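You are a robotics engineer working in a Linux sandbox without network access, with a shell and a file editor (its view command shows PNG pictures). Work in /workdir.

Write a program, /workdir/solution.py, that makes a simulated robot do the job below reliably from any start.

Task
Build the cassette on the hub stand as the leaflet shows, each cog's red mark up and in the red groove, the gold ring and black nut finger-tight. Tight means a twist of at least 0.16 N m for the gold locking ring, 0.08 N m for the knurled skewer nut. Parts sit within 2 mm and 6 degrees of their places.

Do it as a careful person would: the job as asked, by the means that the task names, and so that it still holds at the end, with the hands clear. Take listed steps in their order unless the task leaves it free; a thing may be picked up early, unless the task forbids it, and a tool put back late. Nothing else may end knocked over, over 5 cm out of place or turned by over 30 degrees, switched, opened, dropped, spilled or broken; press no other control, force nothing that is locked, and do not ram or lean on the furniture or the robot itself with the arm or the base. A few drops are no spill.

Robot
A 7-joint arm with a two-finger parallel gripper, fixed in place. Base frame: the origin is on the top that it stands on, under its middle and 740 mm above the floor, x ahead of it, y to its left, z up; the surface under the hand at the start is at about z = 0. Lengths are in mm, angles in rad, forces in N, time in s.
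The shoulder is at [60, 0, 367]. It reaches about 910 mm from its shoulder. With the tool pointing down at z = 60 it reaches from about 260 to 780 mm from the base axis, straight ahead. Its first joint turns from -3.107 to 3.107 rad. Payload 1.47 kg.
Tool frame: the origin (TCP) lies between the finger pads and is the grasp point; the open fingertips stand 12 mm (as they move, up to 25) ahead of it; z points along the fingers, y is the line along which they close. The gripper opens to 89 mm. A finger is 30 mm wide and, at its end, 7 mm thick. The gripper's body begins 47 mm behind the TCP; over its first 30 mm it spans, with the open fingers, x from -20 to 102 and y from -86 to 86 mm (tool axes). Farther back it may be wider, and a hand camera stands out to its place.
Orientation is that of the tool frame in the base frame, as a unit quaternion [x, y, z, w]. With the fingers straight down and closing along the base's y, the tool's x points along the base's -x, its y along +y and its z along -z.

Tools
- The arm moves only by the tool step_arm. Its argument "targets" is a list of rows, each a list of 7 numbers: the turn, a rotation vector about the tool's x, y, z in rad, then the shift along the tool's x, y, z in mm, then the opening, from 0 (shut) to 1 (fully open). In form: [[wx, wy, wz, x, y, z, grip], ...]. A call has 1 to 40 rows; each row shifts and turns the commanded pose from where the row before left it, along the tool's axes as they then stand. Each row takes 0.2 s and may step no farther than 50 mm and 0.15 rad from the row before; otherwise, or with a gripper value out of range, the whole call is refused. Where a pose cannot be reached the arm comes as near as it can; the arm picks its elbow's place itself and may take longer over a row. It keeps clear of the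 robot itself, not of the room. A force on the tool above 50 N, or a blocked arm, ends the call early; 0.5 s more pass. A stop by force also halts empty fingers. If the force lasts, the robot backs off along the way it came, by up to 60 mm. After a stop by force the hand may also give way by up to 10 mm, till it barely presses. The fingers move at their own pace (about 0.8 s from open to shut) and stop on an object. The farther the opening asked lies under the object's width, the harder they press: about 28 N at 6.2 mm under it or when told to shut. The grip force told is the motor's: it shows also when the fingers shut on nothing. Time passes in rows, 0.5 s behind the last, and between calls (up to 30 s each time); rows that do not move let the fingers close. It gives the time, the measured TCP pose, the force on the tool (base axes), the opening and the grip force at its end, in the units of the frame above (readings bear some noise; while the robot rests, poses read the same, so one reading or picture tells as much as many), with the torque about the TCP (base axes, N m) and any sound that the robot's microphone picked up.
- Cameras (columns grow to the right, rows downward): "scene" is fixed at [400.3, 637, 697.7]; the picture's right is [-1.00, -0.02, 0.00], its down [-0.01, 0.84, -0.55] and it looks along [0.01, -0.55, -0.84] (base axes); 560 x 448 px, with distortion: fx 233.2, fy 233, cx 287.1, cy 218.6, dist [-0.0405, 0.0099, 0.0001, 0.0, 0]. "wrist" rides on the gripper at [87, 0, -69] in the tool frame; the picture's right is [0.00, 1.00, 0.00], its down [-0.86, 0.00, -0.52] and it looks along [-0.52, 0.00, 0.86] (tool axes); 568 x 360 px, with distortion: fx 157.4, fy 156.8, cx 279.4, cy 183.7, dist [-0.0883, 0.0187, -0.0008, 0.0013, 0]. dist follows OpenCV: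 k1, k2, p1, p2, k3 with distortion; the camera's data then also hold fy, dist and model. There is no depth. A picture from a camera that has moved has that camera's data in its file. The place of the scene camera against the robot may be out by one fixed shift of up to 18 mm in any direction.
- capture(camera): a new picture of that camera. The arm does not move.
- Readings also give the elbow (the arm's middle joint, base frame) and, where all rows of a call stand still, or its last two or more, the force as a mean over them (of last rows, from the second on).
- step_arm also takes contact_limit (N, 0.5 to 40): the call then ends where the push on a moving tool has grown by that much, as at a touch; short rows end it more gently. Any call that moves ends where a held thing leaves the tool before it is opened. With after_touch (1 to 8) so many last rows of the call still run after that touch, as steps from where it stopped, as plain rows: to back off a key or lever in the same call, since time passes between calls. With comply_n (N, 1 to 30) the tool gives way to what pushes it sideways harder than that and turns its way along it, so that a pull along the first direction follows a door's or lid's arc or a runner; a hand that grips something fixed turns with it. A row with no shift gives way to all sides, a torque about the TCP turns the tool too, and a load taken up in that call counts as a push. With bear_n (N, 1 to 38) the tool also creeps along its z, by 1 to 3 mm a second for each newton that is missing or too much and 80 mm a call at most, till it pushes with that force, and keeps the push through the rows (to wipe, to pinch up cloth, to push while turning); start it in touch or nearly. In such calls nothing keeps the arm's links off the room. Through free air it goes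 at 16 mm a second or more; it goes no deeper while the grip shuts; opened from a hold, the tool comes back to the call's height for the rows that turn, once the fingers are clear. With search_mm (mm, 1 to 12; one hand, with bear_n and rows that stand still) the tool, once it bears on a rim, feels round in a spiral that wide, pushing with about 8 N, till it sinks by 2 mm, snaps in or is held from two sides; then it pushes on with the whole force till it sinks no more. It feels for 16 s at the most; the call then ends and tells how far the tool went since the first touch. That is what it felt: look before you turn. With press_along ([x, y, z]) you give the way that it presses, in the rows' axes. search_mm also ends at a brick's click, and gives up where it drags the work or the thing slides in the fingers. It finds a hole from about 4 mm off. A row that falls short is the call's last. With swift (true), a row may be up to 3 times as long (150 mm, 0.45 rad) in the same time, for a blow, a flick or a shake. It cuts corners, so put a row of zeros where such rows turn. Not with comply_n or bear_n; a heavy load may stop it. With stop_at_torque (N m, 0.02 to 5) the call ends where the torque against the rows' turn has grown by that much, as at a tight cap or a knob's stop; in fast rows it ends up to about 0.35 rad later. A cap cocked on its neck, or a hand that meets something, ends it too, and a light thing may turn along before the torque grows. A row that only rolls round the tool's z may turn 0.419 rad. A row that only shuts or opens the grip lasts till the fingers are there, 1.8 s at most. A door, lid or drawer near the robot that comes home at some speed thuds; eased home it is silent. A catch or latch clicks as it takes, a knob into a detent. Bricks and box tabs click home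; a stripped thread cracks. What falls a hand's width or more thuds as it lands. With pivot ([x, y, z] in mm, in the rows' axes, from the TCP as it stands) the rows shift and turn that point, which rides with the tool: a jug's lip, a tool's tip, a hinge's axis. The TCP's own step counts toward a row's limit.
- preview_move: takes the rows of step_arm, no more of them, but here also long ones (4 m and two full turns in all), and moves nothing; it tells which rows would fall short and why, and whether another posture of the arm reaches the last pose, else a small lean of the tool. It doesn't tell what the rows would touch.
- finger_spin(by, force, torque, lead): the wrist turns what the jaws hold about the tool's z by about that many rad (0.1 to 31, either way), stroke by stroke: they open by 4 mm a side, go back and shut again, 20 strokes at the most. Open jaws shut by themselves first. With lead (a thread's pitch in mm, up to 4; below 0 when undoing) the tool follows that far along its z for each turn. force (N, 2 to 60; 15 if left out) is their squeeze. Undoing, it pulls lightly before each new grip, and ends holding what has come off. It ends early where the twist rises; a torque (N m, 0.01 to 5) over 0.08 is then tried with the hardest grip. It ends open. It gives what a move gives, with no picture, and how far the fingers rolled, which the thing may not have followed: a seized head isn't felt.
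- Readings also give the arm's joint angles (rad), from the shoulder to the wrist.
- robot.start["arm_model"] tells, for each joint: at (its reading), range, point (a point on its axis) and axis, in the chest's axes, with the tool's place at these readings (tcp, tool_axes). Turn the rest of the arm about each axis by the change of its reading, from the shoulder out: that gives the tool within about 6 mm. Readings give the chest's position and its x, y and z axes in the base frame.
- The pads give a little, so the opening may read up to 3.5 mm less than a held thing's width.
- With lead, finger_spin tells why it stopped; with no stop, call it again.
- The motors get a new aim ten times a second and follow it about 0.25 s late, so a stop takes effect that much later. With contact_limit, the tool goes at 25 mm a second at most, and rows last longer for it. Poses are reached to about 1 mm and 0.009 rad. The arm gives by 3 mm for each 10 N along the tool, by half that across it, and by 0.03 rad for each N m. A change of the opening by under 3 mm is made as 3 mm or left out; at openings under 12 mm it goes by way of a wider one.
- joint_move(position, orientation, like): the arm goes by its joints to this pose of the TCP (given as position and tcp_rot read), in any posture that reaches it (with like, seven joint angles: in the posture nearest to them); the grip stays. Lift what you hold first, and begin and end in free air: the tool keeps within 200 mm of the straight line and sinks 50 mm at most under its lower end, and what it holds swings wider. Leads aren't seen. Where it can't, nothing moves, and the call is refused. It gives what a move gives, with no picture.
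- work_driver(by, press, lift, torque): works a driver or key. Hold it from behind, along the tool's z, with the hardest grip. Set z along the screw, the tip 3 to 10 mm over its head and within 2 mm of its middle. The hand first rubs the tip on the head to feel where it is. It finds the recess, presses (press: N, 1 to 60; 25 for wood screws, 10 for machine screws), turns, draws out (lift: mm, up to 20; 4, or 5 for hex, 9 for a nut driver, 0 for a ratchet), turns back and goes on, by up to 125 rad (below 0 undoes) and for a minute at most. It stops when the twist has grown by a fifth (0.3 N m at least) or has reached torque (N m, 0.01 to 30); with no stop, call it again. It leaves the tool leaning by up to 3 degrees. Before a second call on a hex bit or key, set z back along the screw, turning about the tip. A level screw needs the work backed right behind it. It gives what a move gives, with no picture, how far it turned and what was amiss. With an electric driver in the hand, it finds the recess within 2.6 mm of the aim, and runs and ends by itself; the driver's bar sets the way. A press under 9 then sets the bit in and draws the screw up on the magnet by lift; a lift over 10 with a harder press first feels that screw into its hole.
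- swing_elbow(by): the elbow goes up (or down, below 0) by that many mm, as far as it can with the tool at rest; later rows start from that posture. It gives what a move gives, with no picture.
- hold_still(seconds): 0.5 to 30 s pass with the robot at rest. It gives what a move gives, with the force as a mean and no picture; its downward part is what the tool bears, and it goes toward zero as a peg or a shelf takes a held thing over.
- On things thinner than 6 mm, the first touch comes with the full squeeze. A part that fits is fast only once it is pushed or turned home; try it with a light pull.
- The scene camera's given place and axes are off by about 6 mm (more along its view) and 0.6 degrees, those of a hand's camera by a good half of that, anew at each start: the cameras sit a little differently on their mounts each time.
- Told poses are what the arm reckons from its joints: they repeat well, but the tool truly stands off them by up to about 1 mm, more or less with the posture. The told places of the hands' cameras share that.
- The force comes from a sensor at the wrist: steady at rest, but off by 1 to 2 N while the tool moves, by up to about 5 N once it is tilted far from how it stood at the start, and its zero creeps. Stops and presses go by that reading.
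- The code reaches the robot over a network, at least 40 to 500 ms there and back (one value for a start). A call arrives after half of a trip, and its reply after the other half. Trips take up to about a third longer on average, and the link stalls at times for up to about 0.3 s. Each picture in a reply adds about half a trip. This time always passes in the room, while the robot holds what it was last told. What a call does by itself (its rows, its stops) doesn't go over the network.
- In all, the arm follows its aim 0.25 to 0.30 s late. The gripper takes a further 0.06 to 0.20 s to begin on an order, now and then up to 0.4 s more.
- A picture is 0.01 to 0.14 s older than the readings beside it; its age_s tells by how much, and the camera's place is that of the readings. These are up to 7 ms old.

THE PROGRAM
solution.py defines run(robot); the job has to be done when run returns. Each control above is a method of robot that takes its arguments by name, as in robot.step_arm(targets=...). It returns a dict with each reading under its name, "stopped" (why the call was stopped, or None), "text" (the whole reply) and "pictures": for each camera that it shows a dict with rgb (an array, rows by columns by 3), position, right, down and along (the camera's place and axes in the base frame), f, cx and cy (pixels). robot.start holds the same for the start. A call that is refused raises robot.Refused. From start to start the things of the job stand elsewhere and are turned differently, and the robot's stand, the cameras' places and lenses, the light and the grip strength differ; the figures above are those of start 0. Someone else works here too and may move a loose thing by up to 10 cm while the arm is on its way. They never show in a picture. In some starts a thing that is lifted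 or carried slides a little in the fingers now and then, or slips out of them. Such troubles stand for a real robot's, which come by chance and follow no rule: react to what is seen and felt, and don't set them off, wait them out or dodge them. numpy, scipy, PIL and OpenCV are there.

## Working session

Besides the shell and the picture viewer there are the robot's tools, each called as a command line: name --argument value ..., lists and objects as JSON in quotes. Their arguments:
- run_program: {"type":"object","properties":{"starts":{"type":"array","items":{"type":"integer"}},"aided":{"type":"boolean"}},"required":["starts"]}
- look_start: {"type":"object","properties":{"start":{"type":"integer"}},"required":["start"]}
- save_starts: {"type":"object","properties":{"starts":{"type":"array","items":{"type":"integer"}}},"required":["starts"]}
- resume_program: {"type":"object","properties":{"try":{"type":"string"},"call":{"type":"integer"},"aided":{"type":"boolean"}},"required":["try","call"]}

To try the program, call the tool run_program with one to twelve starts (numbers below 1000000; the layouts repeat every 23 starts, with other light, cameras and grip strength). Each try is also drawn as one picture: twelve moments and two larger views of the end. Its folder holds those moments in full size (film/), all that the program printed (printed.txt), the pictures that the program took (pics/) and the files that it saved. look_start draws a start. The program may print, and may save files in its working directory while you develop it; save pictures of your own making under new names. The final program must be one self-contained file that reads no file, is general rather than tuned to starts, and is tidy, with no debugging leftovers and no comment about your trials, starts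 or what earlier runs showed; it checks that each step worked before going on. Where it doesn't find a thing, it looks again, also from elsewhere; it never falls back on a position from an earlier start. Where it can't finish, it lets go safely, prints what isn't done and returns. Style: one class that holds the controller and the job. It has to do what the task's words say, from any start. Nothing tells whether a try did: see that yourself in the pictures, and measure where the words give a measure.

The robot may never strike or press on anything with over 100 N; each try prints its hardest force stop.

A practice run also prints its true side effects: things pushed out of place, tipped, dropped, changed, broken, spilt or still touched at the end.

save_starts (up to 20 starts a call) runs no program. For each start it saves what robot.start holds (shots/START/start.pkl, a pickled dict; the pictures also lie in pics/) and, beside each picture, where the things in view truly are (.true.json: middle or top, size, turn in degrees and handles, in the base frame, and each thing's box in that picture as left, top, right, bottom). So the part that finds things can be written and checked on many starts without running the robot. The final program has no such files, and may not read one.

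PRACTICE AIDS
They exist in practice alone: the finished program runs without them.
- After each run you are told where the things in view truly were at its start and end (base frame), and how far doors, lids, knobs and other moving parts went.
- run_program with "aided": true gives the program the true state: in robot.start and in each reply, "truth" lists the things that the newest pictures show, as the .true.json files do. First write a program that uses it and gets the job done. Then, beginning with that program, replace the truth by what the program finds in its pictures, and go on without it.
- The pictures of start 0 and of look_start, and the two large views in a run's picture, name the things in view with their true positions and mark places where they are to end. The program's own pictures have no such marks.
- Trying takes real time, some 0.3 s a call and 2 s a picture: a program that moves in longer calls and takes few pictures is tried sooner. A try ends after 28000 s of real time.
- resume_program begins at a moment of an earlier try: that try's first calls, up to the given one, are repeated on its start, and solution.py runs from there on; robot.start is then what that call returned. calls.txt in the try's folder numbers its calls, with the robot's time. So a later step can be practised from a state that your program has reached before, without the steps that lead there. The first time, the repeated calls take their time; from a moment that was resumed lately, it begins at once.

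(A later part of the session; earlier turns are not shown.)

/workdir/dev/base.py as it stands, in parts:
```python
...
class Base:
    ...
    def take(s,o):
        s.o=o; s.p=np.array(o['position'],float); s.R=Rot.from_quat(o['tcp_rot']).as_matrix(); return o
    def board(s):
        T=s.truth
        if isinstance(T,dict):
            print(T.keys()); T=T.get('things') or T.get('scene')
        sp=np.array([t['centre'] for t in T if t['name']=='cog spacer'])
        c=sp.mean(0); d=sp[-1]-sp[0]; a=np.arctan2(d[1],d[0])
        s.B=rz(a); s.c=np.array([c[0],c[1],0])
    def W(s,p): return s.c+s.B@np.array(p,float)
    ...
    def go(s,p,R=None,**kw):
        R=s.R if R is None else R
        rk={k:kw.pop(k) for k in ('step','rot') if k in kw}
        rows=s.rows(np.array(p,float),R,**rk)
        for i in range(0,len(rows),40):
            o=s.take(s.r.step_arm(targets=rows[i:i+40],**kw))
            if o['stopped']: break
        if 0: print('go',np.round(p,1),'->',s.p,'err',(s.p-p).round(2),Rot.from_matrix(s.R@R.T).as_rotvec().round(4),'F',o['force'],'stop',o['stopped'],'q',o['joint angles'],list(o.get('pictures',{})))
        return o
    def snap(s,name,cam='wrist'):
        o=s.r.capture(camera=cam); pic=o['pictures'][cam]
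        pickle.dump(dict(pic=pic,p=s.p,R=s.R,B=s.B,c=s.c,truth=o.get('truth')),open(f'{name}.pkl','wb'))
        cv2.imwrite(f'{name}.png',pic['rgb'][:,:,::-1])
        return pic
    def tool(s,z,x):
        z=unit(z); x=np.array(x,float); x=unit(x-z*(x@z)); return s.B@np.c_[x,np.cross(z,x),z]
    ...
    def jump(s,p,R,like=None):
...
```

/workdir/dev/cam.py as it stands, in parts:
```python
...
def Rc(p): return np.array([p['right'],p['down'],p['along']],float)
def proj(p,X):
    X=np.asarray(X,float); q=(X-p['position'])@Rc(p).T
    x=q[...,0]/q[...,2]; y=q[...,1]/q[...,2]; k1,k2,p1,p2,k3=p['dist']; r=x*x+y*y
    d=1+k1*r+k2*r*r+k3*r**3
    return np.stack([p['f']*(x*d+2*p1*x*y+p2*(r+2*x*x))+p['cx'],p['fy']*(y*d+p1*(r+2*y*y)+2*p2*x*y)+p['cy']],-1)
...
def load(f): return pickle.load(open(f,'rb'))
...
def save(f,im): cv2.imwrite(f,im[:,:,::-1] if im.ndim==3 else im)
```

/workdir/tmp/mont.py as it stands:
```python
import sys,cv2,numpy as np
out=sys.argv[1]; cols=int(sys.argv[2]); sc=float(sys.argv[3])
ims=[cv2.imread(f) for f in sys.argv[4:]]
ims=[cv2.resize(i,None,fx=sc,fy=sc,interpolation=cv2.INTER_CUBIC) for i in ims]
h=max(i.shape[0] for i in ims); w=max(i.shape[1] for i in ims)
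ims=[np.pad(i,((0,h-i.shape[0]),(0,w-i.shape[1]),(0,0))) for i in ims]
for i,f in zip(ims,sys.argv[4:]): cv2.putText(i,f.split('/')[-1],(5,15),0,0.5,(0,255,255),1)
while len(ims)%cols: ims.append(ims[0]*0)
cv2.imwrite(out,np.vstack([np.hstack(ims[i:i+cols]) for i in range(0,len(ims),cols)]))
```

View /workdir/tmp/v.png

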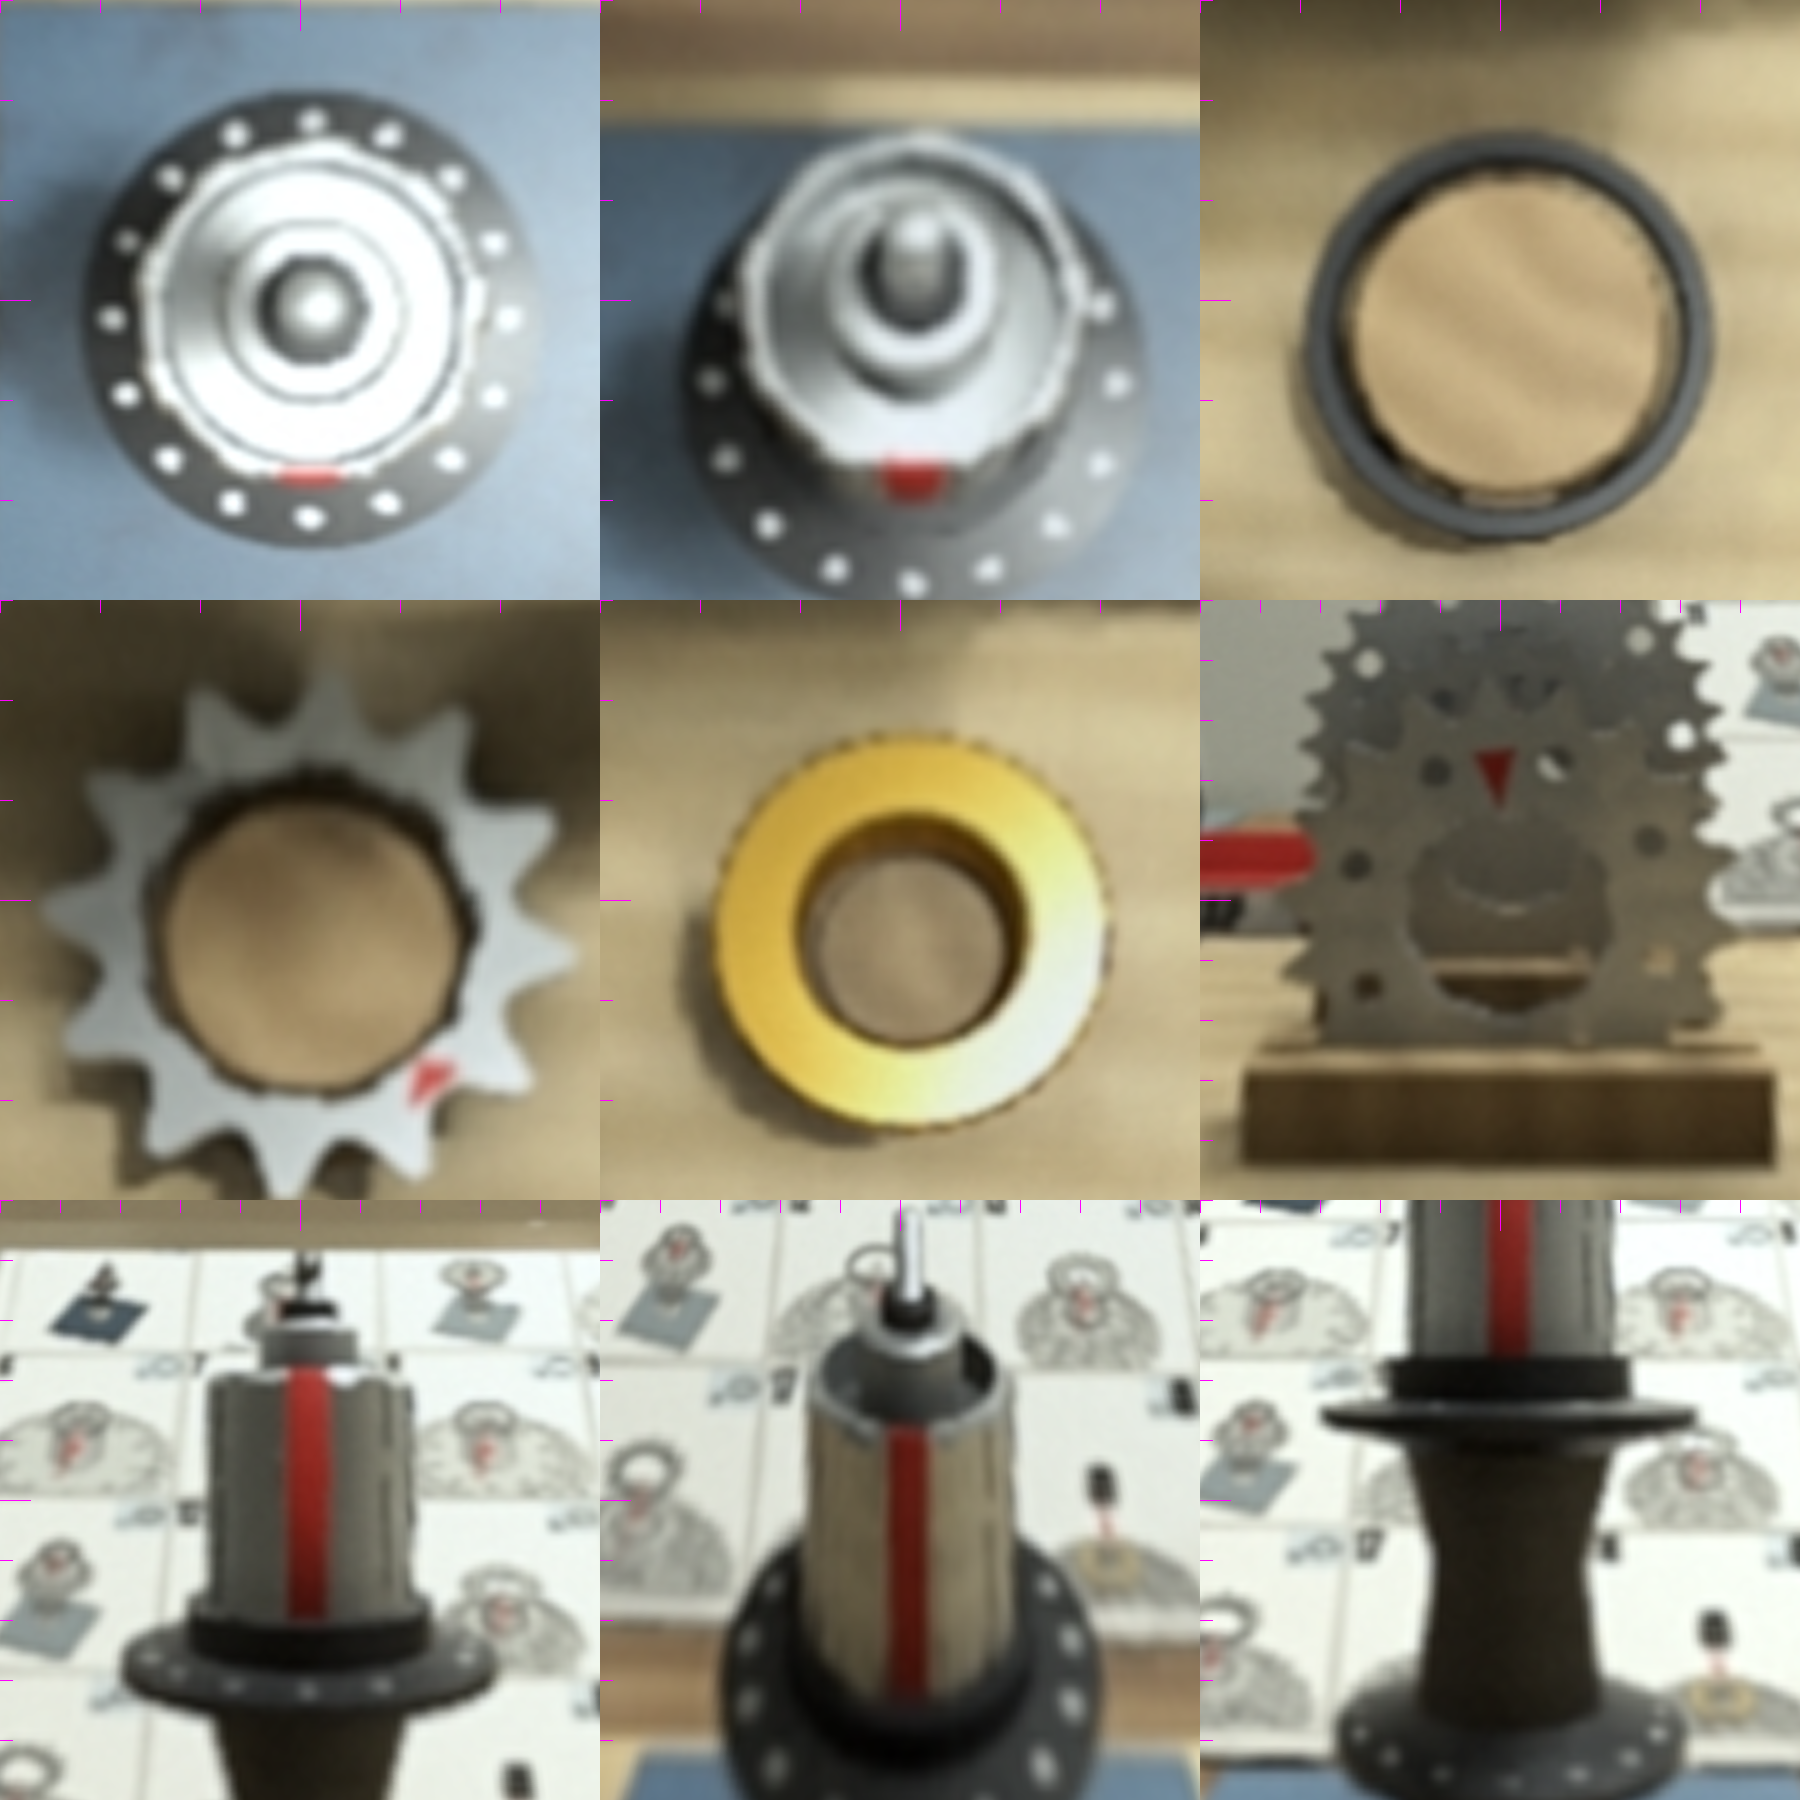

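```bash
cd /workdir
cat > dev/e1.py <<'E'
def run(robot):
    s=Base(robot); s.board()
    def D(deg): a=np.radians(deg); return s.tool([0,0,-1],[np.cos(a),np.sin(a),0])
    s.jump(s.W([0,150,330]),D(-90)); s.snap('c00')
    k=1
    for p,a in [((0,150,230),-90),((0,190,215),-90),((0,190,215),-30),((0,190,215),30),((0,190,215),90),((0,100,215),90),((0,100,215),0),((0,100,215),-90),((0,70,110),-90),((0,40,110),0),((0,20,110),90),((0,0,70),0),((0,40,60),-90),((-100,80,90),-90),((-100,60,90),0),((100,60,90),0),((140,80,90),-90)]:
        s.go(s.W(p),D(a)); s.snap(f'c{k:02d}'); k+=1
E
sed -i "s/^        print('go'/        if 0: print('go'/" dev/base.py
cat dev/base.py dev/e1.py > solution.py
```

```text
(no output)
```

run_program --starts '[1,7,10]' --aided true

```text
start 1: the program ran to its end; ended at 41 s after 36 calls; force stops 0; side effects: none; picture: runs/009_start1/film.png
truly, at the start (base frame, mm): cog spacer middle [314.0, -224.0, 24.0], turned -1.0 degrees; thirty two tooth cog middle [759.0, 18.0, 78.0], turned 179.0 degrees; cog spacer middle [392.0, -226.0, 24.0], turned -1.0 degrees; twenty eight tooth cog middle [349.0, 27.0, 70.0], turned 179.0 degrees; cog spacer middle [470.0, -228.0, 24.0], turned -1.0 degrees; twenty four tooth cog middle [758.0, -29.0, 62.0], turned 179.0 degrees; cog spacer middle [548.0, -230.0, 24.0], turned -1.0 degrees; twenty one tooth cog middle [348.0, -20.0, 56.0], turned 179.0 degrees; cog spacer middle [626.0, -231.0, 24.0], turned -1.0 degrees; eighteen tooth cog middle [347.0, -67.0, 50.0], turned 179.0 degrees; cog spacer middle [704.0, -233.0, 24.0], turned -1.0 degrees; sixteen tooth cog middle [757.0, -76.0, 46.0], turned 179.0 degrees; cog spacer middle [782.0, -235.0, 24.0], turned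 -1.0 degrees; fourteen tooth cog middle [750.0, -154.0, 21.0], turned -26.0 degrees; twelve tooth cog middle [350.0, -145.0, 22.0], turned 39.0 degrees; gold locking ring middle [455.0, -157.0, 25.0], turned -1.0 degrees
truly, at the end (base frame, mm): cog spacer middle [314.0, -224.0, 24.0], turned -1.0 degrees; thirty two tooth cog middle [759.0, 18.0, 78.0], turned 179.0 degrees; cog spacer middle [392.0, -226.0, 24.0], turned -1.0 degrees; twenty eight tooth cog middle [349.0, 27.0, 70.0], turned 179.0 degrees; cog spacer middle [470.0, -228.0, 24.0], turned -1.0 degrees; twenty four tooth cog middle [758.0, -29.0, 62.0], turned 179.0 degrees; cog spacer middle [548.0, -230.0, 24.0], turned -1.0 degrees; twenty one tooth cog middle [348.0, -20.0, 56.0], turned 179.0 degrees; cog spacer middle [626.0, -231.0, 24.0], turned -1.0 degrees; eighteen tooth cog middle [347.0, -67.0, 50.0], turned 179.0 degrees; cog spacer middle [704.0, -233.0, 24.0], turned -1.0 degrees; sixteen tooth cog middle [757.0, -76.0, 46.0], turned 179.0 degrees; cog spacer middle [782.0, -235.0, 24.0], turned -1.0 degrees; fourteen tooth cog middle [750.0, -154.0, 21.0], turned -26.0 degrees; twelve tooth cog middle [350.0, -145.0, 22.0], turned 39.0 degrees; gold locking ring middle [455.0, -157.0, 25.0], turned -1.0 degrees
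jump [551.5 -79.6 330. ] -> [552.  -79.5 330. ] q [-0.16  0.09  0.    1.92  0.    1.13  1.43] 0.0 [-0.171, 0.098, 0.01, 1.915, 0.0, 1.134, 1.433] None

start 7: the program ran to its end; ended at 64 s after 36 calls; force stops 0; side effects: none; picture: runs/009_start7/film.png
truly, at the start (base frame, mm): cog spacer middle [334.0, 140.0, 24.0], turned 50.0 degrees; thirty two tooth cog middle [426.0, 637.0, 78.0], turned -130.0 degrees; cog spacer middle [385.0, 199.0, 24.0], turned 50.0 degrees; twenty eight tooth cog middle [161.0, 324.0, 70.0], turned -130.0 degrees; cog spacer middle [435.0, 259.0, 24.0], turned 50.0 degrees; twenty four tooth cog middle [461.0, 607.0, 62.0], turned -130.0 degrees; cog spacer middle [485.0, 318.0, 24.0], turned 50.0 degrees; twenty one tooth cog middle [197.0, 294.0, 56.0], turned -130.0 degrees; cog spacer middle [536.0, 378.0, 24.0], turned 50.0 degrees; eighteen tooth cog middle [232.0, 264.0, 50.0], turned -130.0 degrees; cog spacer middle [586.0, 437.0, 24.0], turned 50.0 degrees; sixteen tooth cog middle [497.0, 577.0, 46.0], turned -130.0 degrees; cog spacer middle [636.0, 497.0, 24.0], turned 50.0 degrees; fourteen tooth cog middle [553.0, 523.0, 21.0], turned 25.0 degrees; twelve tooth cog middle [295.0, 217.0, 22.0], turned 90.0 degrees; gold locking ring middle [371.0, 291.0, 25.0], turned 50.0 degrees
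truly, at the end (base frame, mm): cog spacer middle [334.0, 140.0, 24.0], turned 50.0 degrees; thirty two tooth cog middle [426.0, 637.0, 78.0], turned -130.0 degrees; cog spacer middle [385.0, 199.0, 24.0], turned 50.0 degrees; twenty eight tooth cog middle [161.0, 324.0, 70.0], turned -130.0 degrees; cog spacer middle [435.0, 259.0, 24.0], turned 50.0 degrees; twenty four tooth cog middle [461.0, 607.0, 62.0], turned -130.0 degrees; cog spacer middle [485.0, 318.0, 24.0], turned 50.0 degrees; twenty one tooth cog middle [197.0, 294.0, 56.0], turned -130.0 degrees; cog spacer middle [536.0, 378.0, 24.0], turned 50.0 degrees; eighteen tooth cog middle [232.0, 264.0, 50.0], turned -130.0 degrees; cog spacer middle [586.0, 437.0, 24.0], turned 50.0 degrees; sixteen tooth cog middle [497.0, 577.0, 46.0], turned -130.0 degrees; cog spacer middle [636.0, 497.0, 24.0], turned 50.0 degrees; fourteen tooth cog middle [553.0, 523.0, 21.0], turned 25.0 degrees; twelve tooth cog middle [295.0, 217.0, 22.0], turned 90.0 degrees; gold locking ring middle [371.0, 291.0, 25.0], turned 50.0 degrees
jump [370.8 415.2 330. ] -> [370.7 415.4 330.2] q [ 0.93  0.16 -0.    1.84 -0.    1.14  1.63] 0.0 [1.026, 0.161, -0.105, 1.836, 0.017, 1.145, 1.62] None

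start 10: the program ran to its end; ended at 47 s after 36 calls; force stops 0; side effects: none; picture: runs/009_start10/film.png
truly, at the start (base frame, mm): cog spacer middle [328.0, -63.0, 24.0], turned 3.0 degrees; thirty two tooth cog middle [753.0, 213.0, 78.0], turned -177.0 degrees; cog spacer middle [406.0, -59.0, 24.0], turned 3.0 degrees; twenty eight tooth cog middle [343.0, 190.0, 70.0], turned -177.0 degrees; cog spacer middle [484.0, -54.0, 24.0], turned 3.0 degrees; twenty four tooth cog middle [755.0, 166.0, 62.0], turned -177.0 degrees; cog spacer middle [562.0, -50.0, 24.0], turned 3.0 degrees; twenty one tooth cog middle [346.0, 143.0, 56.0], turned -177.0 degrees; cog spacer middle [640.0, -46.0, 24.0], turned 3.0 degrees; eighteen tooth cog middle [348.0, 96.0, 50.0], turned -177.0 degrees; cog spacer middle [717.0, -41.0, 24.0], turned 3.0 degrees; sixteen tooth cog middle [758.0, 119.0, 46.0], turned -177.0 degrees; cog spacer middle [795.0, -37.0, 24.0], turned 3.0 degrees; fourteen tooth cog middle [757.0, 41.0, 21.0], turned -22.0 degrees; twelve tooth cog middle [358.0, 19.0, 22.0], turned 43.0 degrees; gold locking ring middle [463.0, 15.0, 25.0], turned 3.0 degrees
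truly, at the end (base frame, mm): cog spacer middle [328.0, -63.0, 24.0], turned 3.0 degrees; thirty two tooth cog middle [753.0, 213.0, 78.0], turned -177.0 degrees; cog spacer middle [406.0, -59.0, 24.0], turned 3.0 degrees; twenty eight tooth cog middle [343.0, 190.0, 70.0], turned -177.0 degrees; cog spacer middle [484.0, -54.0, 24.0], turned 3.0 degrees; twenty four tooth cog middle [755.0, 166.0, 62.0], turned -177.0 degrees; cog spacer middle [562.0, -50.0, 24.0], turned 3.0 degrees; twenty one tooth cog middle [346.0, 143.0, 56.0], turned -177.0 degrees; cog spacer middle [640.0, -46.0, 24.0], turned 3.0 degrees; eighteen tooth cog middle [348.0, 96.0, 50.0], turned -177.0 degrees; cog spacer middle [717.0, -41.0, 24.0], turned 3.0 degrees; sixteen tooth cog middle [758.0, 119.0, 46.0], turned -177.0 degrees; cog spacer middle [795.0, -37.0, 24.0], turned 3.0 degrees; fourteen tooth cog middle [757.0, 41.0, 21.0], turned -22.0 degrees; twelve tooth cog middle [358.0, 19.0, 22.0], turned 43.0 degrees; gold locking ring middle [463.0, 15.0, 25.0], turned 3.0 degrees
jump [553.4  99.8 330. ] -> [553.4  99.7 330.2] q [ 0.2   0.11 -0.    1.9  -0.    1.13  1.71] 0.0 [0.225, 0.112, -0.026, 1.899, 0.002, 1.134, 1.717] None
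```

```bash
cd /workdir/runs; python3 ../tmp/mont.py ../tmp/v.png 3 1 009_start7/c0[1346].png 009_start7/c1[13].png 009_start10/c0[1469].png 009_start10/c1[27].png; cd ..; python3 - <<'E'
import sys; sys.path.insert(0,'dev')
from cam import *
from scipy.spatial.transform import Rotation as Rot
for r in ('009_start1','009_start7','009_start10'):
  for i in (0,3,5,12):
    d=load(f'runs/{r}/c{i:02d}.pkl'); p=d['pic']
    print(r,((p['position']-d['p'])@d['R']).round(2),Rot.from_matrix(d['R'].T@Rc(p).T).as_rotvec().round(4),p['cx'],p['cy'],p['dist'],p['age_s'])
E
```

```text
009_start1 [ 87.6   -0.84 -69.32] [-0.4247 -0.4259  1.5306] 279.4 183.7 [-0.0883  0.0187 -0.0008  0.0013  0.    ] 0.028
009_start1 [ 88.21  -0.73 -69.63] [-0.4267 -0.4244  1.5302] 279.4 183.7 [-0.0883  0.0187 -0.0008  0.0013  0.    ] 0.055
009_start1 [ 88.09  -1.1  -69.05] [-0.4273 -0.4259  1.5291] 279.4 183.7 [-0.0883  0.0187 -0.0008  0.0013  0.    ] 0.044
009_start1 [ 87.77  -0.47 -69.58] [-0.4261 -0.4267  1.5298] 279.4 183.7 [-0.0883  0.0187 -0.0008  0.0013  0.    ] 0.038
009_start7 [ 88.12  -1.05 -69.4 ] [-0.4256 -0.4253  1.5254] 279.4 183.7 [-0.0883  0.0187 -0.0008  0.0013  0.    ] 0.032
009_start7 [ 87.95  -0.95 -69.71] [-0.4253 -0.4247  1.5291] 279.4 183.7 [-0.0883  0.0187 -0.0008  0.0013  0.    ] 0.024
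009_start7 [ 88.12  -0.69 -69.42] [-0.4261 -0.4256  1.5291] 279.4 183.7 [-0.0883  0.0187 -0.0008  0.0013  0.    ] 0.043
009_start7 [ 88.36  -1.26 -69.81] [-0.4264 -0.4248  1.5232] 279.4 183.7 [-0.0883  0.0187 -0.0008  0.0013  0.    ] 0.046
009_start10 [ 88.16  -0.59 -69.41] [-0.424  -0.4261  1.529 ] 279.4 183.7 [-0.0883  0.0187 -0.0008  0.0013  0.    ] 0.024
009_start10 [ 88.36  -0.88 -69.25] [-0.4272 -0.4264  1.5282] 279.4 183.7 [-0.0883  0.0187 -0.0008  0.0013  0.    ] 0.024
009_start10 [ 88.18  -0.86 -69.55] [-0.4259 -0.4264  1.5283] 279.4 183.7 [-0.0883  0.0187 -0.0008  0.0013  0.    ] 0.022
009_start10 [ 88.34  -1.02 -68.98] [-0.4271 -0.4262  1.5275] 279.4 183.7 [-0.0883  0.0187 -0.0008  0.0013  0.    ] 0.034
```

View /workdir/tmp/v.png

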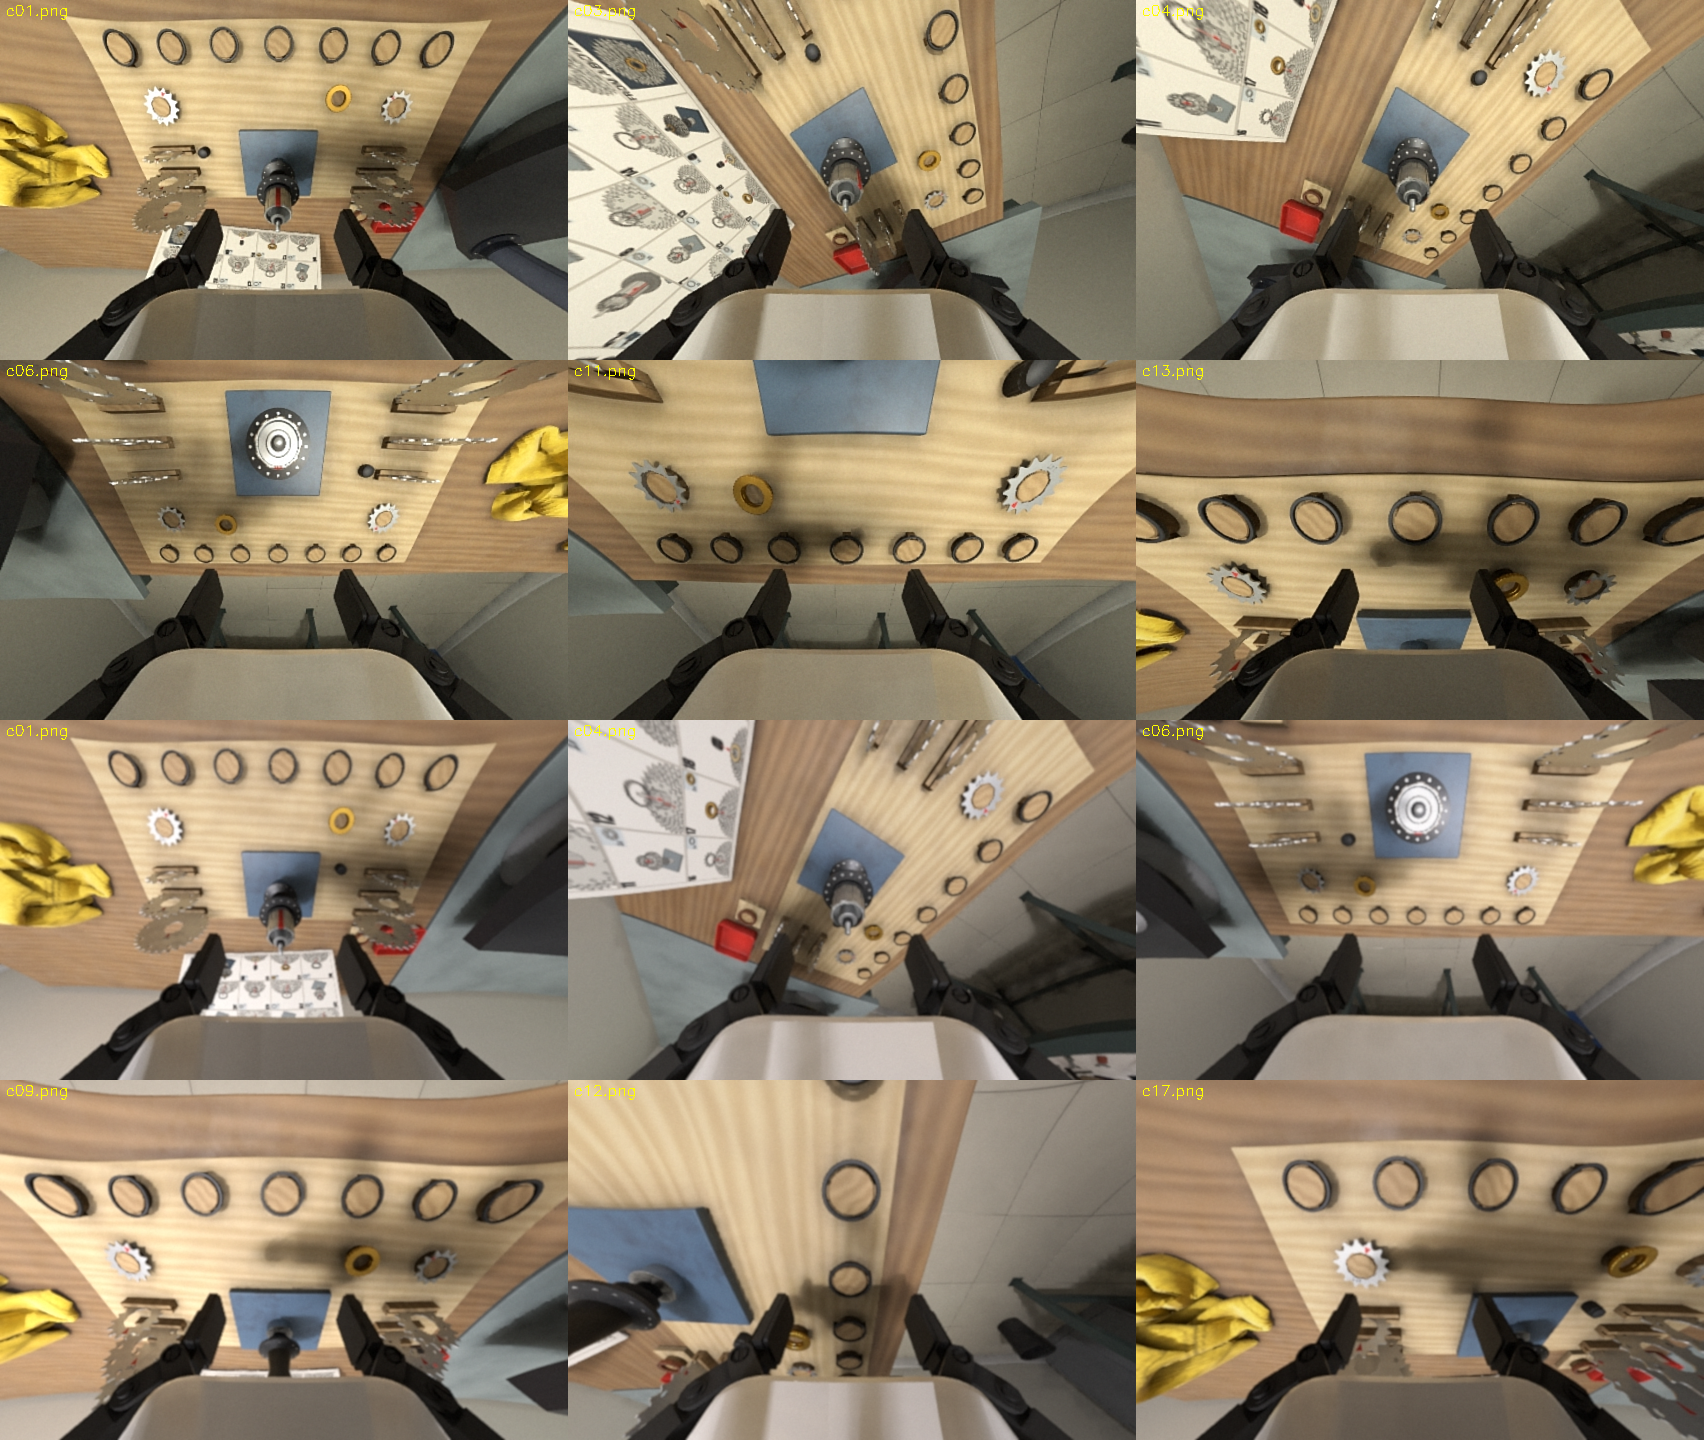

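```bash
cd /workdir; cat > dev/ba.py <<'E'
import sys; sys.path.insert(0,'dev')
from cam import *
from scipy.spatial.transform import Rotation as Rot
from scipy.optimize import least_squares
from scipy.ndimage import map_coordinates, gaussian_filter1d
MP=np.array([88.1,-0.85,-69.4]); MR=Rot.from_rotvec([-0.4258,-0.4256,1.5285]).as_matrix()
def rz(a): return Rot.from_rotvec([0,0,a]).as_matrix()
def fix(p,h):
    q=dict(p); A=Rc(p).T; q['position']=p['position']+A@h[:3]; A=A@Rot.from_rotvec(h[3:6]).as_matrix()
    q['right'],q['down'],q['along']=A.T; return q
def samp(im,p,X):
    m=proj(p,X); return map_coordinates(im,[m[...,1],m[...,0]],order=1,mode='nearest')
def free(p,X):
    m=proj(p,X); u,v=m[...,0],m[...,1]; d=(X-p['position'])@p['along']
    return (d>20)&(u>6)&(u<562)&(v>6)&(v<282)&((v<204)|(abs(u-281)<52))
def up(im): return im
def circle(p,im,C,r,sign,reach):
    a=np.arange(60)*np.pi/30; e=np.c_[np.cos(a),np.sin(a),0*a]
    if not free(p,C+e*(r+2)).all(): return None
    px=np.linalg.norm(C-p['position'])/157
    C=C.copy()
    if reach>1.5:
        g=np.arange(-reach,reach+.1,.75); O=np.stack(np.meshgrid(g,g,[0.]),-1).reshape(-1,1,3)
        s=(sign*(samp(im,p,C+O+e*(r-px))-samp(im,p,C+O+e*(r+px)))).mean(1); C=C+O[s.argmax(),0]
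    for it in range(2):
        t=np.linspace(-2.5*px,2.5*px,41)
        pr=samp(im,p,C+e[:,None]*(r+t)[None,:,None]); g=-sign*gaussian_filter1d(pr,5,axis=1,order=1,mode='nearest')
        g=np.maximum(g-.6*g.max(1,keepdims=True),0); w=g.sum(1); d=(g*t).sum(1)/(w+1e-9)
        A=np.c_[e[:,:2],np.ones(60)]; W=np.minimum(w/np.median(w),1)
        for k in range(4):
            x=np.linalg.lstsq(A*W[:,None],d*W,rcond=None)[0]; W=np.minimum(w/np.median(w),1)/np.sqrt(1+((A@x-d)/(.25*px))**2)
        C[:2]+=x[:2]
    return C,r+x[2]
def dots(p,im,C,r,B,reach):
    a=np.arange(16)*np.pi/8; e=np.c_[np.cos(a),np.sin(a),0*a]@B.T; P=C+e*r
    cam=p['position']; ok=free(p,P)
    for z in (122,135,148,161):
        Q=P+(cam-P)*((z-P[:,2])/(cam[2]-P[:,2]))[:,None]; ok&=np.linalg.norm((Q-C)[:,:2],axis=1)>22
    P=P[ok]; idx=np.nonzero(ok)[0]
    if len(P)<4: return []
    L=cv2.GaussianBlur(im,(0,0),.7)-cv2.GaussianBlur(im,(0,0),1.6)
    g=np.arange(-reach,reach+.1,.4); O=np.stack(np.meshgrid(g,g,[0.]),-1).reshape(-1,1,3)
    P=P+O[np.minimum(samp(L,p,P+O),.15).mean(1).argmax(),0]
    g=np.arange(-1.5,1.51,.15); O=np.stack(np.meshgrid(g,g,[0.]),-1).reshape(-1,1,3)
    v=samp(L,p,P+O); w=np.maximum(v-.6*v.max(0),0); 
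    return [(i,X) for i,X,m in zip(idx,P+(w[...,None]*O).sum(0)/(w.sum(0)[:,None]+1e-9),v.max(0)) if m>.02]
def edge(p,im,X,n,reach):
    t=np.linspace(-reach,reach,61); pr=samp(im,p,X[:,None]+t[None,:,None]*n); g=-gaussian_filter1d(pr,61*.4/reach,axis=1,order=1,mode='nearest')
    g=np.maximum(g-.6*g.max(1,keepdims=True),0); return X+((g*t).sum(1)/(g.sum(1)+1e-9))[:,None]*n
def measure(p,c,B,G,reach):
    rgb=p['rgb'].astype(np.float32); lum=np.log(rgb.mean(2)+20); out=[]
    for k in range(7):
        C=c+B@[78*(k-3),0,G['zs']]; d=C-p['position']
        if -d[2]/np.linalg.norm(d)<.7: continue
        m=circle(p,np.log(rgb[...,0]+40),C,15.7,1,reach)
        if m: out.append(('s',k,proj(p,m[0]),m[1]))
    if p['position'][2]>200 :
        for i,X in dots(p,lum,c+B@[G['hx'],G['hy'],G['zd']],G['rd'],B,reach): out.append(('d',i,proj(p,X),0))
    return out
def point(kind,k,G):
    if kind=='s': return np.array([78*(k-3),0,G['zs']])
    a=k*np.pi/8+G['ad']; return np.array([G['hx']+G['rd']*np.cos(a),G['hy']+G['rd']*np.sin(a),G['zd']])
if __name__=='__main__':
    G=dict(zs=24.,hx=0.,hy=190.,zd=116.,rd=25.5,ad=0.); keys=list(G)
    runs=[[load(f'runs/{r}/c{i:02d}.pkl') for i in range(18)] for r in ('009_start1','009_start7','009_start10')]
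    X=np.concatenate([np.r_[np.zeros(6),r[0]['c'][:2],np.arctan2(r[0]['B'][1,0],r[0]['B'][0,0])] for r in runs]+[[G[k] for k in keys]])
    for reach in (7,5,2,1.5):
        G=dict(zip(keys,X[27:])); obs=[]
        for j,r in enumerate(runs):
            x=X[9*j:9*j+9]
            for i,d in enumerate(r): obs.append((j,i,d['pic'],measure(fix(d['pic'],x),np.r_[x[6:8],0],rz(x[8]),G,reach)))
        def res(X,lst=False):
            G=dict(zip(keys,X[27:])); o=[]
            for j,i,p,m in obs:
                if not m: continue
                x=X[9*j:9*j+9]; P=np.array([point(a,k,G) for a,k,_,_ in m])@rz(x[8]).T+np.r_[x[6:8],0]
                e=proj(fix(p,x),P)-np.array([u for _,_,u,_ in m]); o.append(e.ravel())
                if lst:
                    s=np.array([a=='s' for a,_,_,_ in m]); print(j,i,s.sum(),(~s).sum(),'s',e[s].mean(0).round(2) if s.any() else '',e[s].std(0).round(2) if s.any() else '','d',e[~s].mean(0).round(2) if (~s).any() else '',e[~s].std(0).round(2) if (~s).any() else '',np.round(np.mean([r for a,_,_,r in m if a=='s'] or 0),2))
            return np.concatenate(o)
        X=least_squares(res,X,loss='soft_l1',f_scale=.3,x_scale='jac').x
        print(dict(zip(keys,X[27:].round(3).tolist())),np.median(abs(res(X))))
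    res(X,True); np.set_printoptions(suppress=True); print(X[:27].reshape(3,9).round(4)); np.save('tmp/X.npy',X)
E
time python3 dev/ba.py
```

```text
{'zs': 30.91, 'hx': 0.029, 'hy': 191.957, 'zd': 124.94, 'rd': 26.28, 'ad': 0.0} 0.14361824355987096
{'zs': 30.979, 'hx': 0.05, 'hy': 191.917, 'zd': 124.984, 'rd': 26.311, 'ad': 0.0} 0.14289516991352968
{'zs': 28.934, 'hx': 0.038, 'hy': 191.907, 'zd': 122.931, 'rd': 26.315, 'ad': 0.0} 0.14922759590657364
{'zs': 30.855, 'hx': 0.049, 'hy': 191.88, 'zd': 124.868, 'rd': 26.313, 'ad': 0.0} 0.14989299333244333
0 0 7 8 s [ 0.08 -0.26] [0.29 0.09] d [0.15 0.2 ] [0.11 0.12] 15.79
0 1 7 11 s [-0.21 -0.12] [0.48 0.23] d [0.   0.14] [0.08 0.13] 16.12
0 2 0 9 s   d [-0.05 -0.23] [0.16 0.03] 0.0
0 3 3 10 s [-0.14  0.07] [0.17 0.04] d [-0.09  0.04] [0.08 0.08] 16.25
0 4 3 10 s [0.12 0.1 ] [0.04 0.05] d [ 0.2  -0.07] [0.09 0.09] 16.18
0 5 0 9 s   d [0.1  0.17] [0.09 0.13] 0.0
0 6 5 0 s [0.06 0.11] [0.11 0.11] d   16.01
0 7 5 11 s [0.02 0.09] [0.24 0.19] d [-0.12  0.09] [0.14 0.13] 16.1
0 8 7 11 s [0.02 0.05] [0.37 0.13] d [0.2  0.02] [0.14 0.14] 16.13
0 9 5 0 s [0.08 0.13] [0.32 0.16] d   16.15
0 10 2 0 s [-0.21 -0.2 ] [0.18 0.17] d   16.29
0 11 3 0 s [-0.12 -0.11] [0.14 0.08] d   16.23
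0 12 2 0 s [-0.45 -0.2 ] [0.2  0.03] d   16.08
0 13 3 0 s [-0.07 -0.23] [0.33 0.19] d   16.2
0 14 4 0 s [ 0.04 -0.22] [0.27 0.04] d   16.16
0 15 2 0 s [-0.36  0.25] [0.25 0.38] d   16.37
0 16 1 0 s [-0.25 -0.05] [0. 0.] d   16.19
0 17 4 0 s [-0.22  0.06] [0.24 0.13] d   16.16
1 0 7 11 s [ 0.04 -0.09] [0.24 0.18] d [0.24 0.02] [0.17 0.11] 15.89
1 1 7 11 s [-0.07 -0.17] [0.49 0.24] d [ 0.2  -0.06] [0.08 0.16] 16.17
1 2 0 9 s   d [-0.12  0.09] [0.13 0.07] 0.0
1 3 3 10 s [-0.11  0.15] [0.17 0.09] d [-0.08 -0.21] [0.1  0.09] 16.24
1 4 3 10 s [0.05 0.31] [0.06 0.04] d [-0.11 -0.06] [0.14 0.04] 16.21
1 5 0 9 s   d [0.24 0.19] [0.07 0.09] 0.0
1 6 5 0 s [0.01 0.37] [0.11 0.08] d   16.12
1 7 5 11 s [0.03 0.23] [0.27 0.14] d [-0.05  0.1 ] [0.13 0.11] 16.13
1 8 7 10 s [-0.04 -0.05] [0.41 0.07] d [ 0.11 -0.02] [0.1  0.17] 16.13
1 9 5 0 s [-0.14  0.05] [0.21 0.11] d   16.03
1 10 2 0 s [-0.41 -0.25] [0.19 0.11] d   16.2
1 11 3 0 s [-0.1  -0.09] [0.23 0.13] d   16.09
1 12 2 0 s [-0.11  0.  ] [0.16 0.12] d   16.06
1 13 3 0 s [-0.05  0.16] [0.26 0.04] d   16.08
1 14 4 0 s [ 0.02 -0.24] [0.4  0.11] d   16.2
1 15 2 0 s [-0.15 -0.1 ] [0.29 0.23] d   16.36
1 16 1 0 s [-0.65 -0.46] [0. 0.] d   16.25
1 17 4 0 s [-0.15  0.01] [0.27 0.15] d   16.13
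2 0 7 9 s [-0.01 -0.09] [0.26 0.05] d [-0.18  0.02] [0.16 0.12] 15.55
2 1 7 11 s [-0.23 -0.08] [0.57 0.15] d [-0.04  0.34] [0.27 0.19] 16.09
2 2 0 9 s   d [ 0.18 -0.35] [0.16 0.08] 0.0
2 3 3 10 s [0.08 0.31] [0.18 0.07] d [-0.06 -0.01] [0.11 0.08] 16.12
2 4 3 10 s [0.1  0.17] [0.04 0.12] d [-0.02 -0.26] [0.08 0.06] 15.92
2 5 0 9 s   d [-0.06 -0.11] [0.17 0.11] 0.0
2 6 5 0 s [0.13 0.21] [0.17 0.08] d   15.61
2 7 5 11 s [0.31 0.35] [0.19 0.2 ] d [0.23 0.16] [0.15 0.19] 15.79
2 8 7 9 s [0.   0.05] [0.27 0.12] d [ 0.1  -0.08] [0.24 0.16] 16.05
2 9 5 0 s [-0.27  0.16] [0.12 0.1 ] d   16.14
2 10 2 0 s [-0.12 -0.13] [0.32 0.12] d   16.33
2 11 2 0 s [0.18 0.28] [0.08 0.14] d   16.16
2 12 2 0 s [-0.17  0.07] [0.31 0.09] d   16.19
2 13 3 0 s [-0.07  0.19] [0.32 0.17] d   16.19
2 14 4 0 s [-0.05 -0.1 ] [0.16 0.12] d   16.19
2 15 2 0 s [-0.53  0.11] [0.28 0.19] d   16.41
2 16 1 0 s [-0.4  -0.51] [0. 0.] d   16.27
2 17 4 0 s [ 0.26 -0.06] [0.36 0.19] d   16.23
[[   0.0487    5.9421   -8.0887   -0.003     0.0076    0.0037  548.2488
  -230.0933   -0.0218]
 [   0.6372    6.9168   -9.4826    0.0004    0.0092   -0.0021  485.3201
   318.5096    0.8701]
 [  -0.508     3.3841   -9.875     0.0003    0.0006   -0.006   561.8248
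   -50.3117    0.0546]]
real	0m8.847s
user	0m10.795s
sys	0m0.446s
```

```bash
cd /workdir; python3 - <<'E'
ba=open('dev/ba.py').read(); cam=open('dev/cam.py').read()
ba=ba[:ba.index("if __name__")].replace("import sys; sys.path.insert(0,'dev')\nfrom cam import *\n","")
open('dev/vis.py','w').write(cam+ba+'''
G=dict(zs=24.,hx=0.,hy=191.9,zd=118.,rd=26.3,ad=0.)
def adjust(pics,c,B):
    x=np.r_[np.zeros(6),c[:2],np.arctan2(B[1,0],B[0,0])]
    for reach in (7,3,1.5):
        obs=[(p,measure(fix(p,x),np.r_[x[6:8],0],rz(x[8]),G,reach)) for p in pics]
        def res(x):
            return np.concatenate([(proj(fix(p,x),np.array([point(a,k,G) for a,k,_,_ in m])@rz(x[8]).T+np.r_[x[6:8],0])-np.array([u for _,_,u,_ in m])).ravel() for p,m in obs if m])
        x=least_squares(res,x,loss='soft_l1',f_scale=.3,x_scale='jac').x
    print('cal',x.round(4).tolist(),np.median(abs(res(x))))
    return x
class Dev(Base):
    def D(s,deg): a=np.radians(deg); return s.tool([0,0,-1],[np.cos(a),np.sin(a),0])
    def cap(s): return s.r.capture(camera='wrist')['pictures']['wrist']
    def calib(s):
        s.board(); s.jump(s.W([0,150,240]),s.D(-90)); pics=[s.cap()]
        for p,a in [((0,190,215),-30),((0,190,215),30),((0,190,215),90),((0,20,110),90),((0,40,110),0),((0,70,110),-90)]:
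            if p[2]<200 and s.p[2]>200: s.go(s.W([0,60,215]))
            s.go(s.W(p),s.D(a)); pics.append(s.cap())
        s.h=adjust(pics,s.c,s.B); s.c=np.r_[s.h[6:8],0]; s.B=rz(s.h[8]); s.store()
    def store(s): pickle.dump((s.h,s.c,s.B,s.r.start['arm_model']),open('state.pkl','wb'))
    def restore(s,f):
        s.h,s.c,s.B,m=pickle.load(open(f,'rb')); s.r.start['arm_model']=m; s.g=min(1,s.o['finger_gap']/88.9)
    def L(s,p=None): return ((s.p if p is None else p)-s.c)@s.B
    def show(s,tag=''):
        o=s.o; print(tag,'t',o['time'],'L',s.L().round(2),'F',(np.array(o['force'])@s.B).round(1),'T',(np.array(o['wrist_torque'])@s.B).round(2),'gap',o['finger_gap'],o['grasp_force'],'stop',o['stopped'],[l for l in o['text'].split('\\n') if l.split(':')[0] not in ('time','position','tcp_rot','force','wrist_torque','finger_gap','grasp_force','joint angles','elbow','chest position','chest axes')])
    def step(s,rows,tag=None,**kw):
        o=s.take(s.r.step_arm(targets=[[float(x) for x in r] for r in rows],**kw))
        if tag is not None: s.show(tag)
        return o
    def grip(s,mm,tag='grip'):
        s.g=float(np.clip(mm/88.9,0,1)); return s.step([[0]*6+[s.g]],tag)
    def fine(s,p,R,n=3):
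        s.go(p,R)
        for k in range(n):
            if np.linalg.norm(s.p-p)<.2 and np.linalg.norm(Rot.from_matrix(s.R@R.T).as_rotvec())<.003: break
            s.go(p,R)
        print('fine',k,(s.p-p).round(2),Rot.from_matrix(s.R@R.T).as_rotvec().round(4))
    def snap(s,name,cam='wrist'):
        o=s.r.capture(camera=cam); pic=o['pictures'][cam]
        if cam=='wrist' and hasattr(s,'h'): pic=fix(pic,s.h)
        pickle.dump(dict(pic=pic,p=s.p,R=s.R,B=s.B,c=s.c,truth=o.get('truth')),open(f'{name}.pkl','wb'))
        cv2.imwrite(f'{name}.png',pic['rgb'][:,:,::-1]); s.tr=o.get('truth')
        return pic
''')
E
cat > dev/e1.py <<'E'
def run(robot):
    s=Dev(robot); s.calib()
    s.show('a')
    o=robot.capture(camera='wrist'); print(o['text'],o.keys())
    for d in (0,0,.2,.2,.2,.2,.2,-.2,-.2,-.2,-.2,-.2,1,-1,3,-3,0):
        s.step([[0,0,0,d,0,0,1]],f'x{d}')
    for d in (.002,.002,.002,.002,-.002,-.002,-.002,-.002):
        s.step([[0,0,d,0,0,0,1]]); print(d,s.o['tcp_rot'],s.o['joint angles'])
    for g in (70,55,45,30,15,10,6,3,0,4,7,10,14,55):
        s.grip(g,f'g{g}')
        if g in (45,6,0): s.snap(f'g{g}')
    s.fine(s.W([0,0,90]),s.D(0))
E
cat dev/base.py dev/vis.py dev/e1.py > solution.py
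```

```text
(no output)
```

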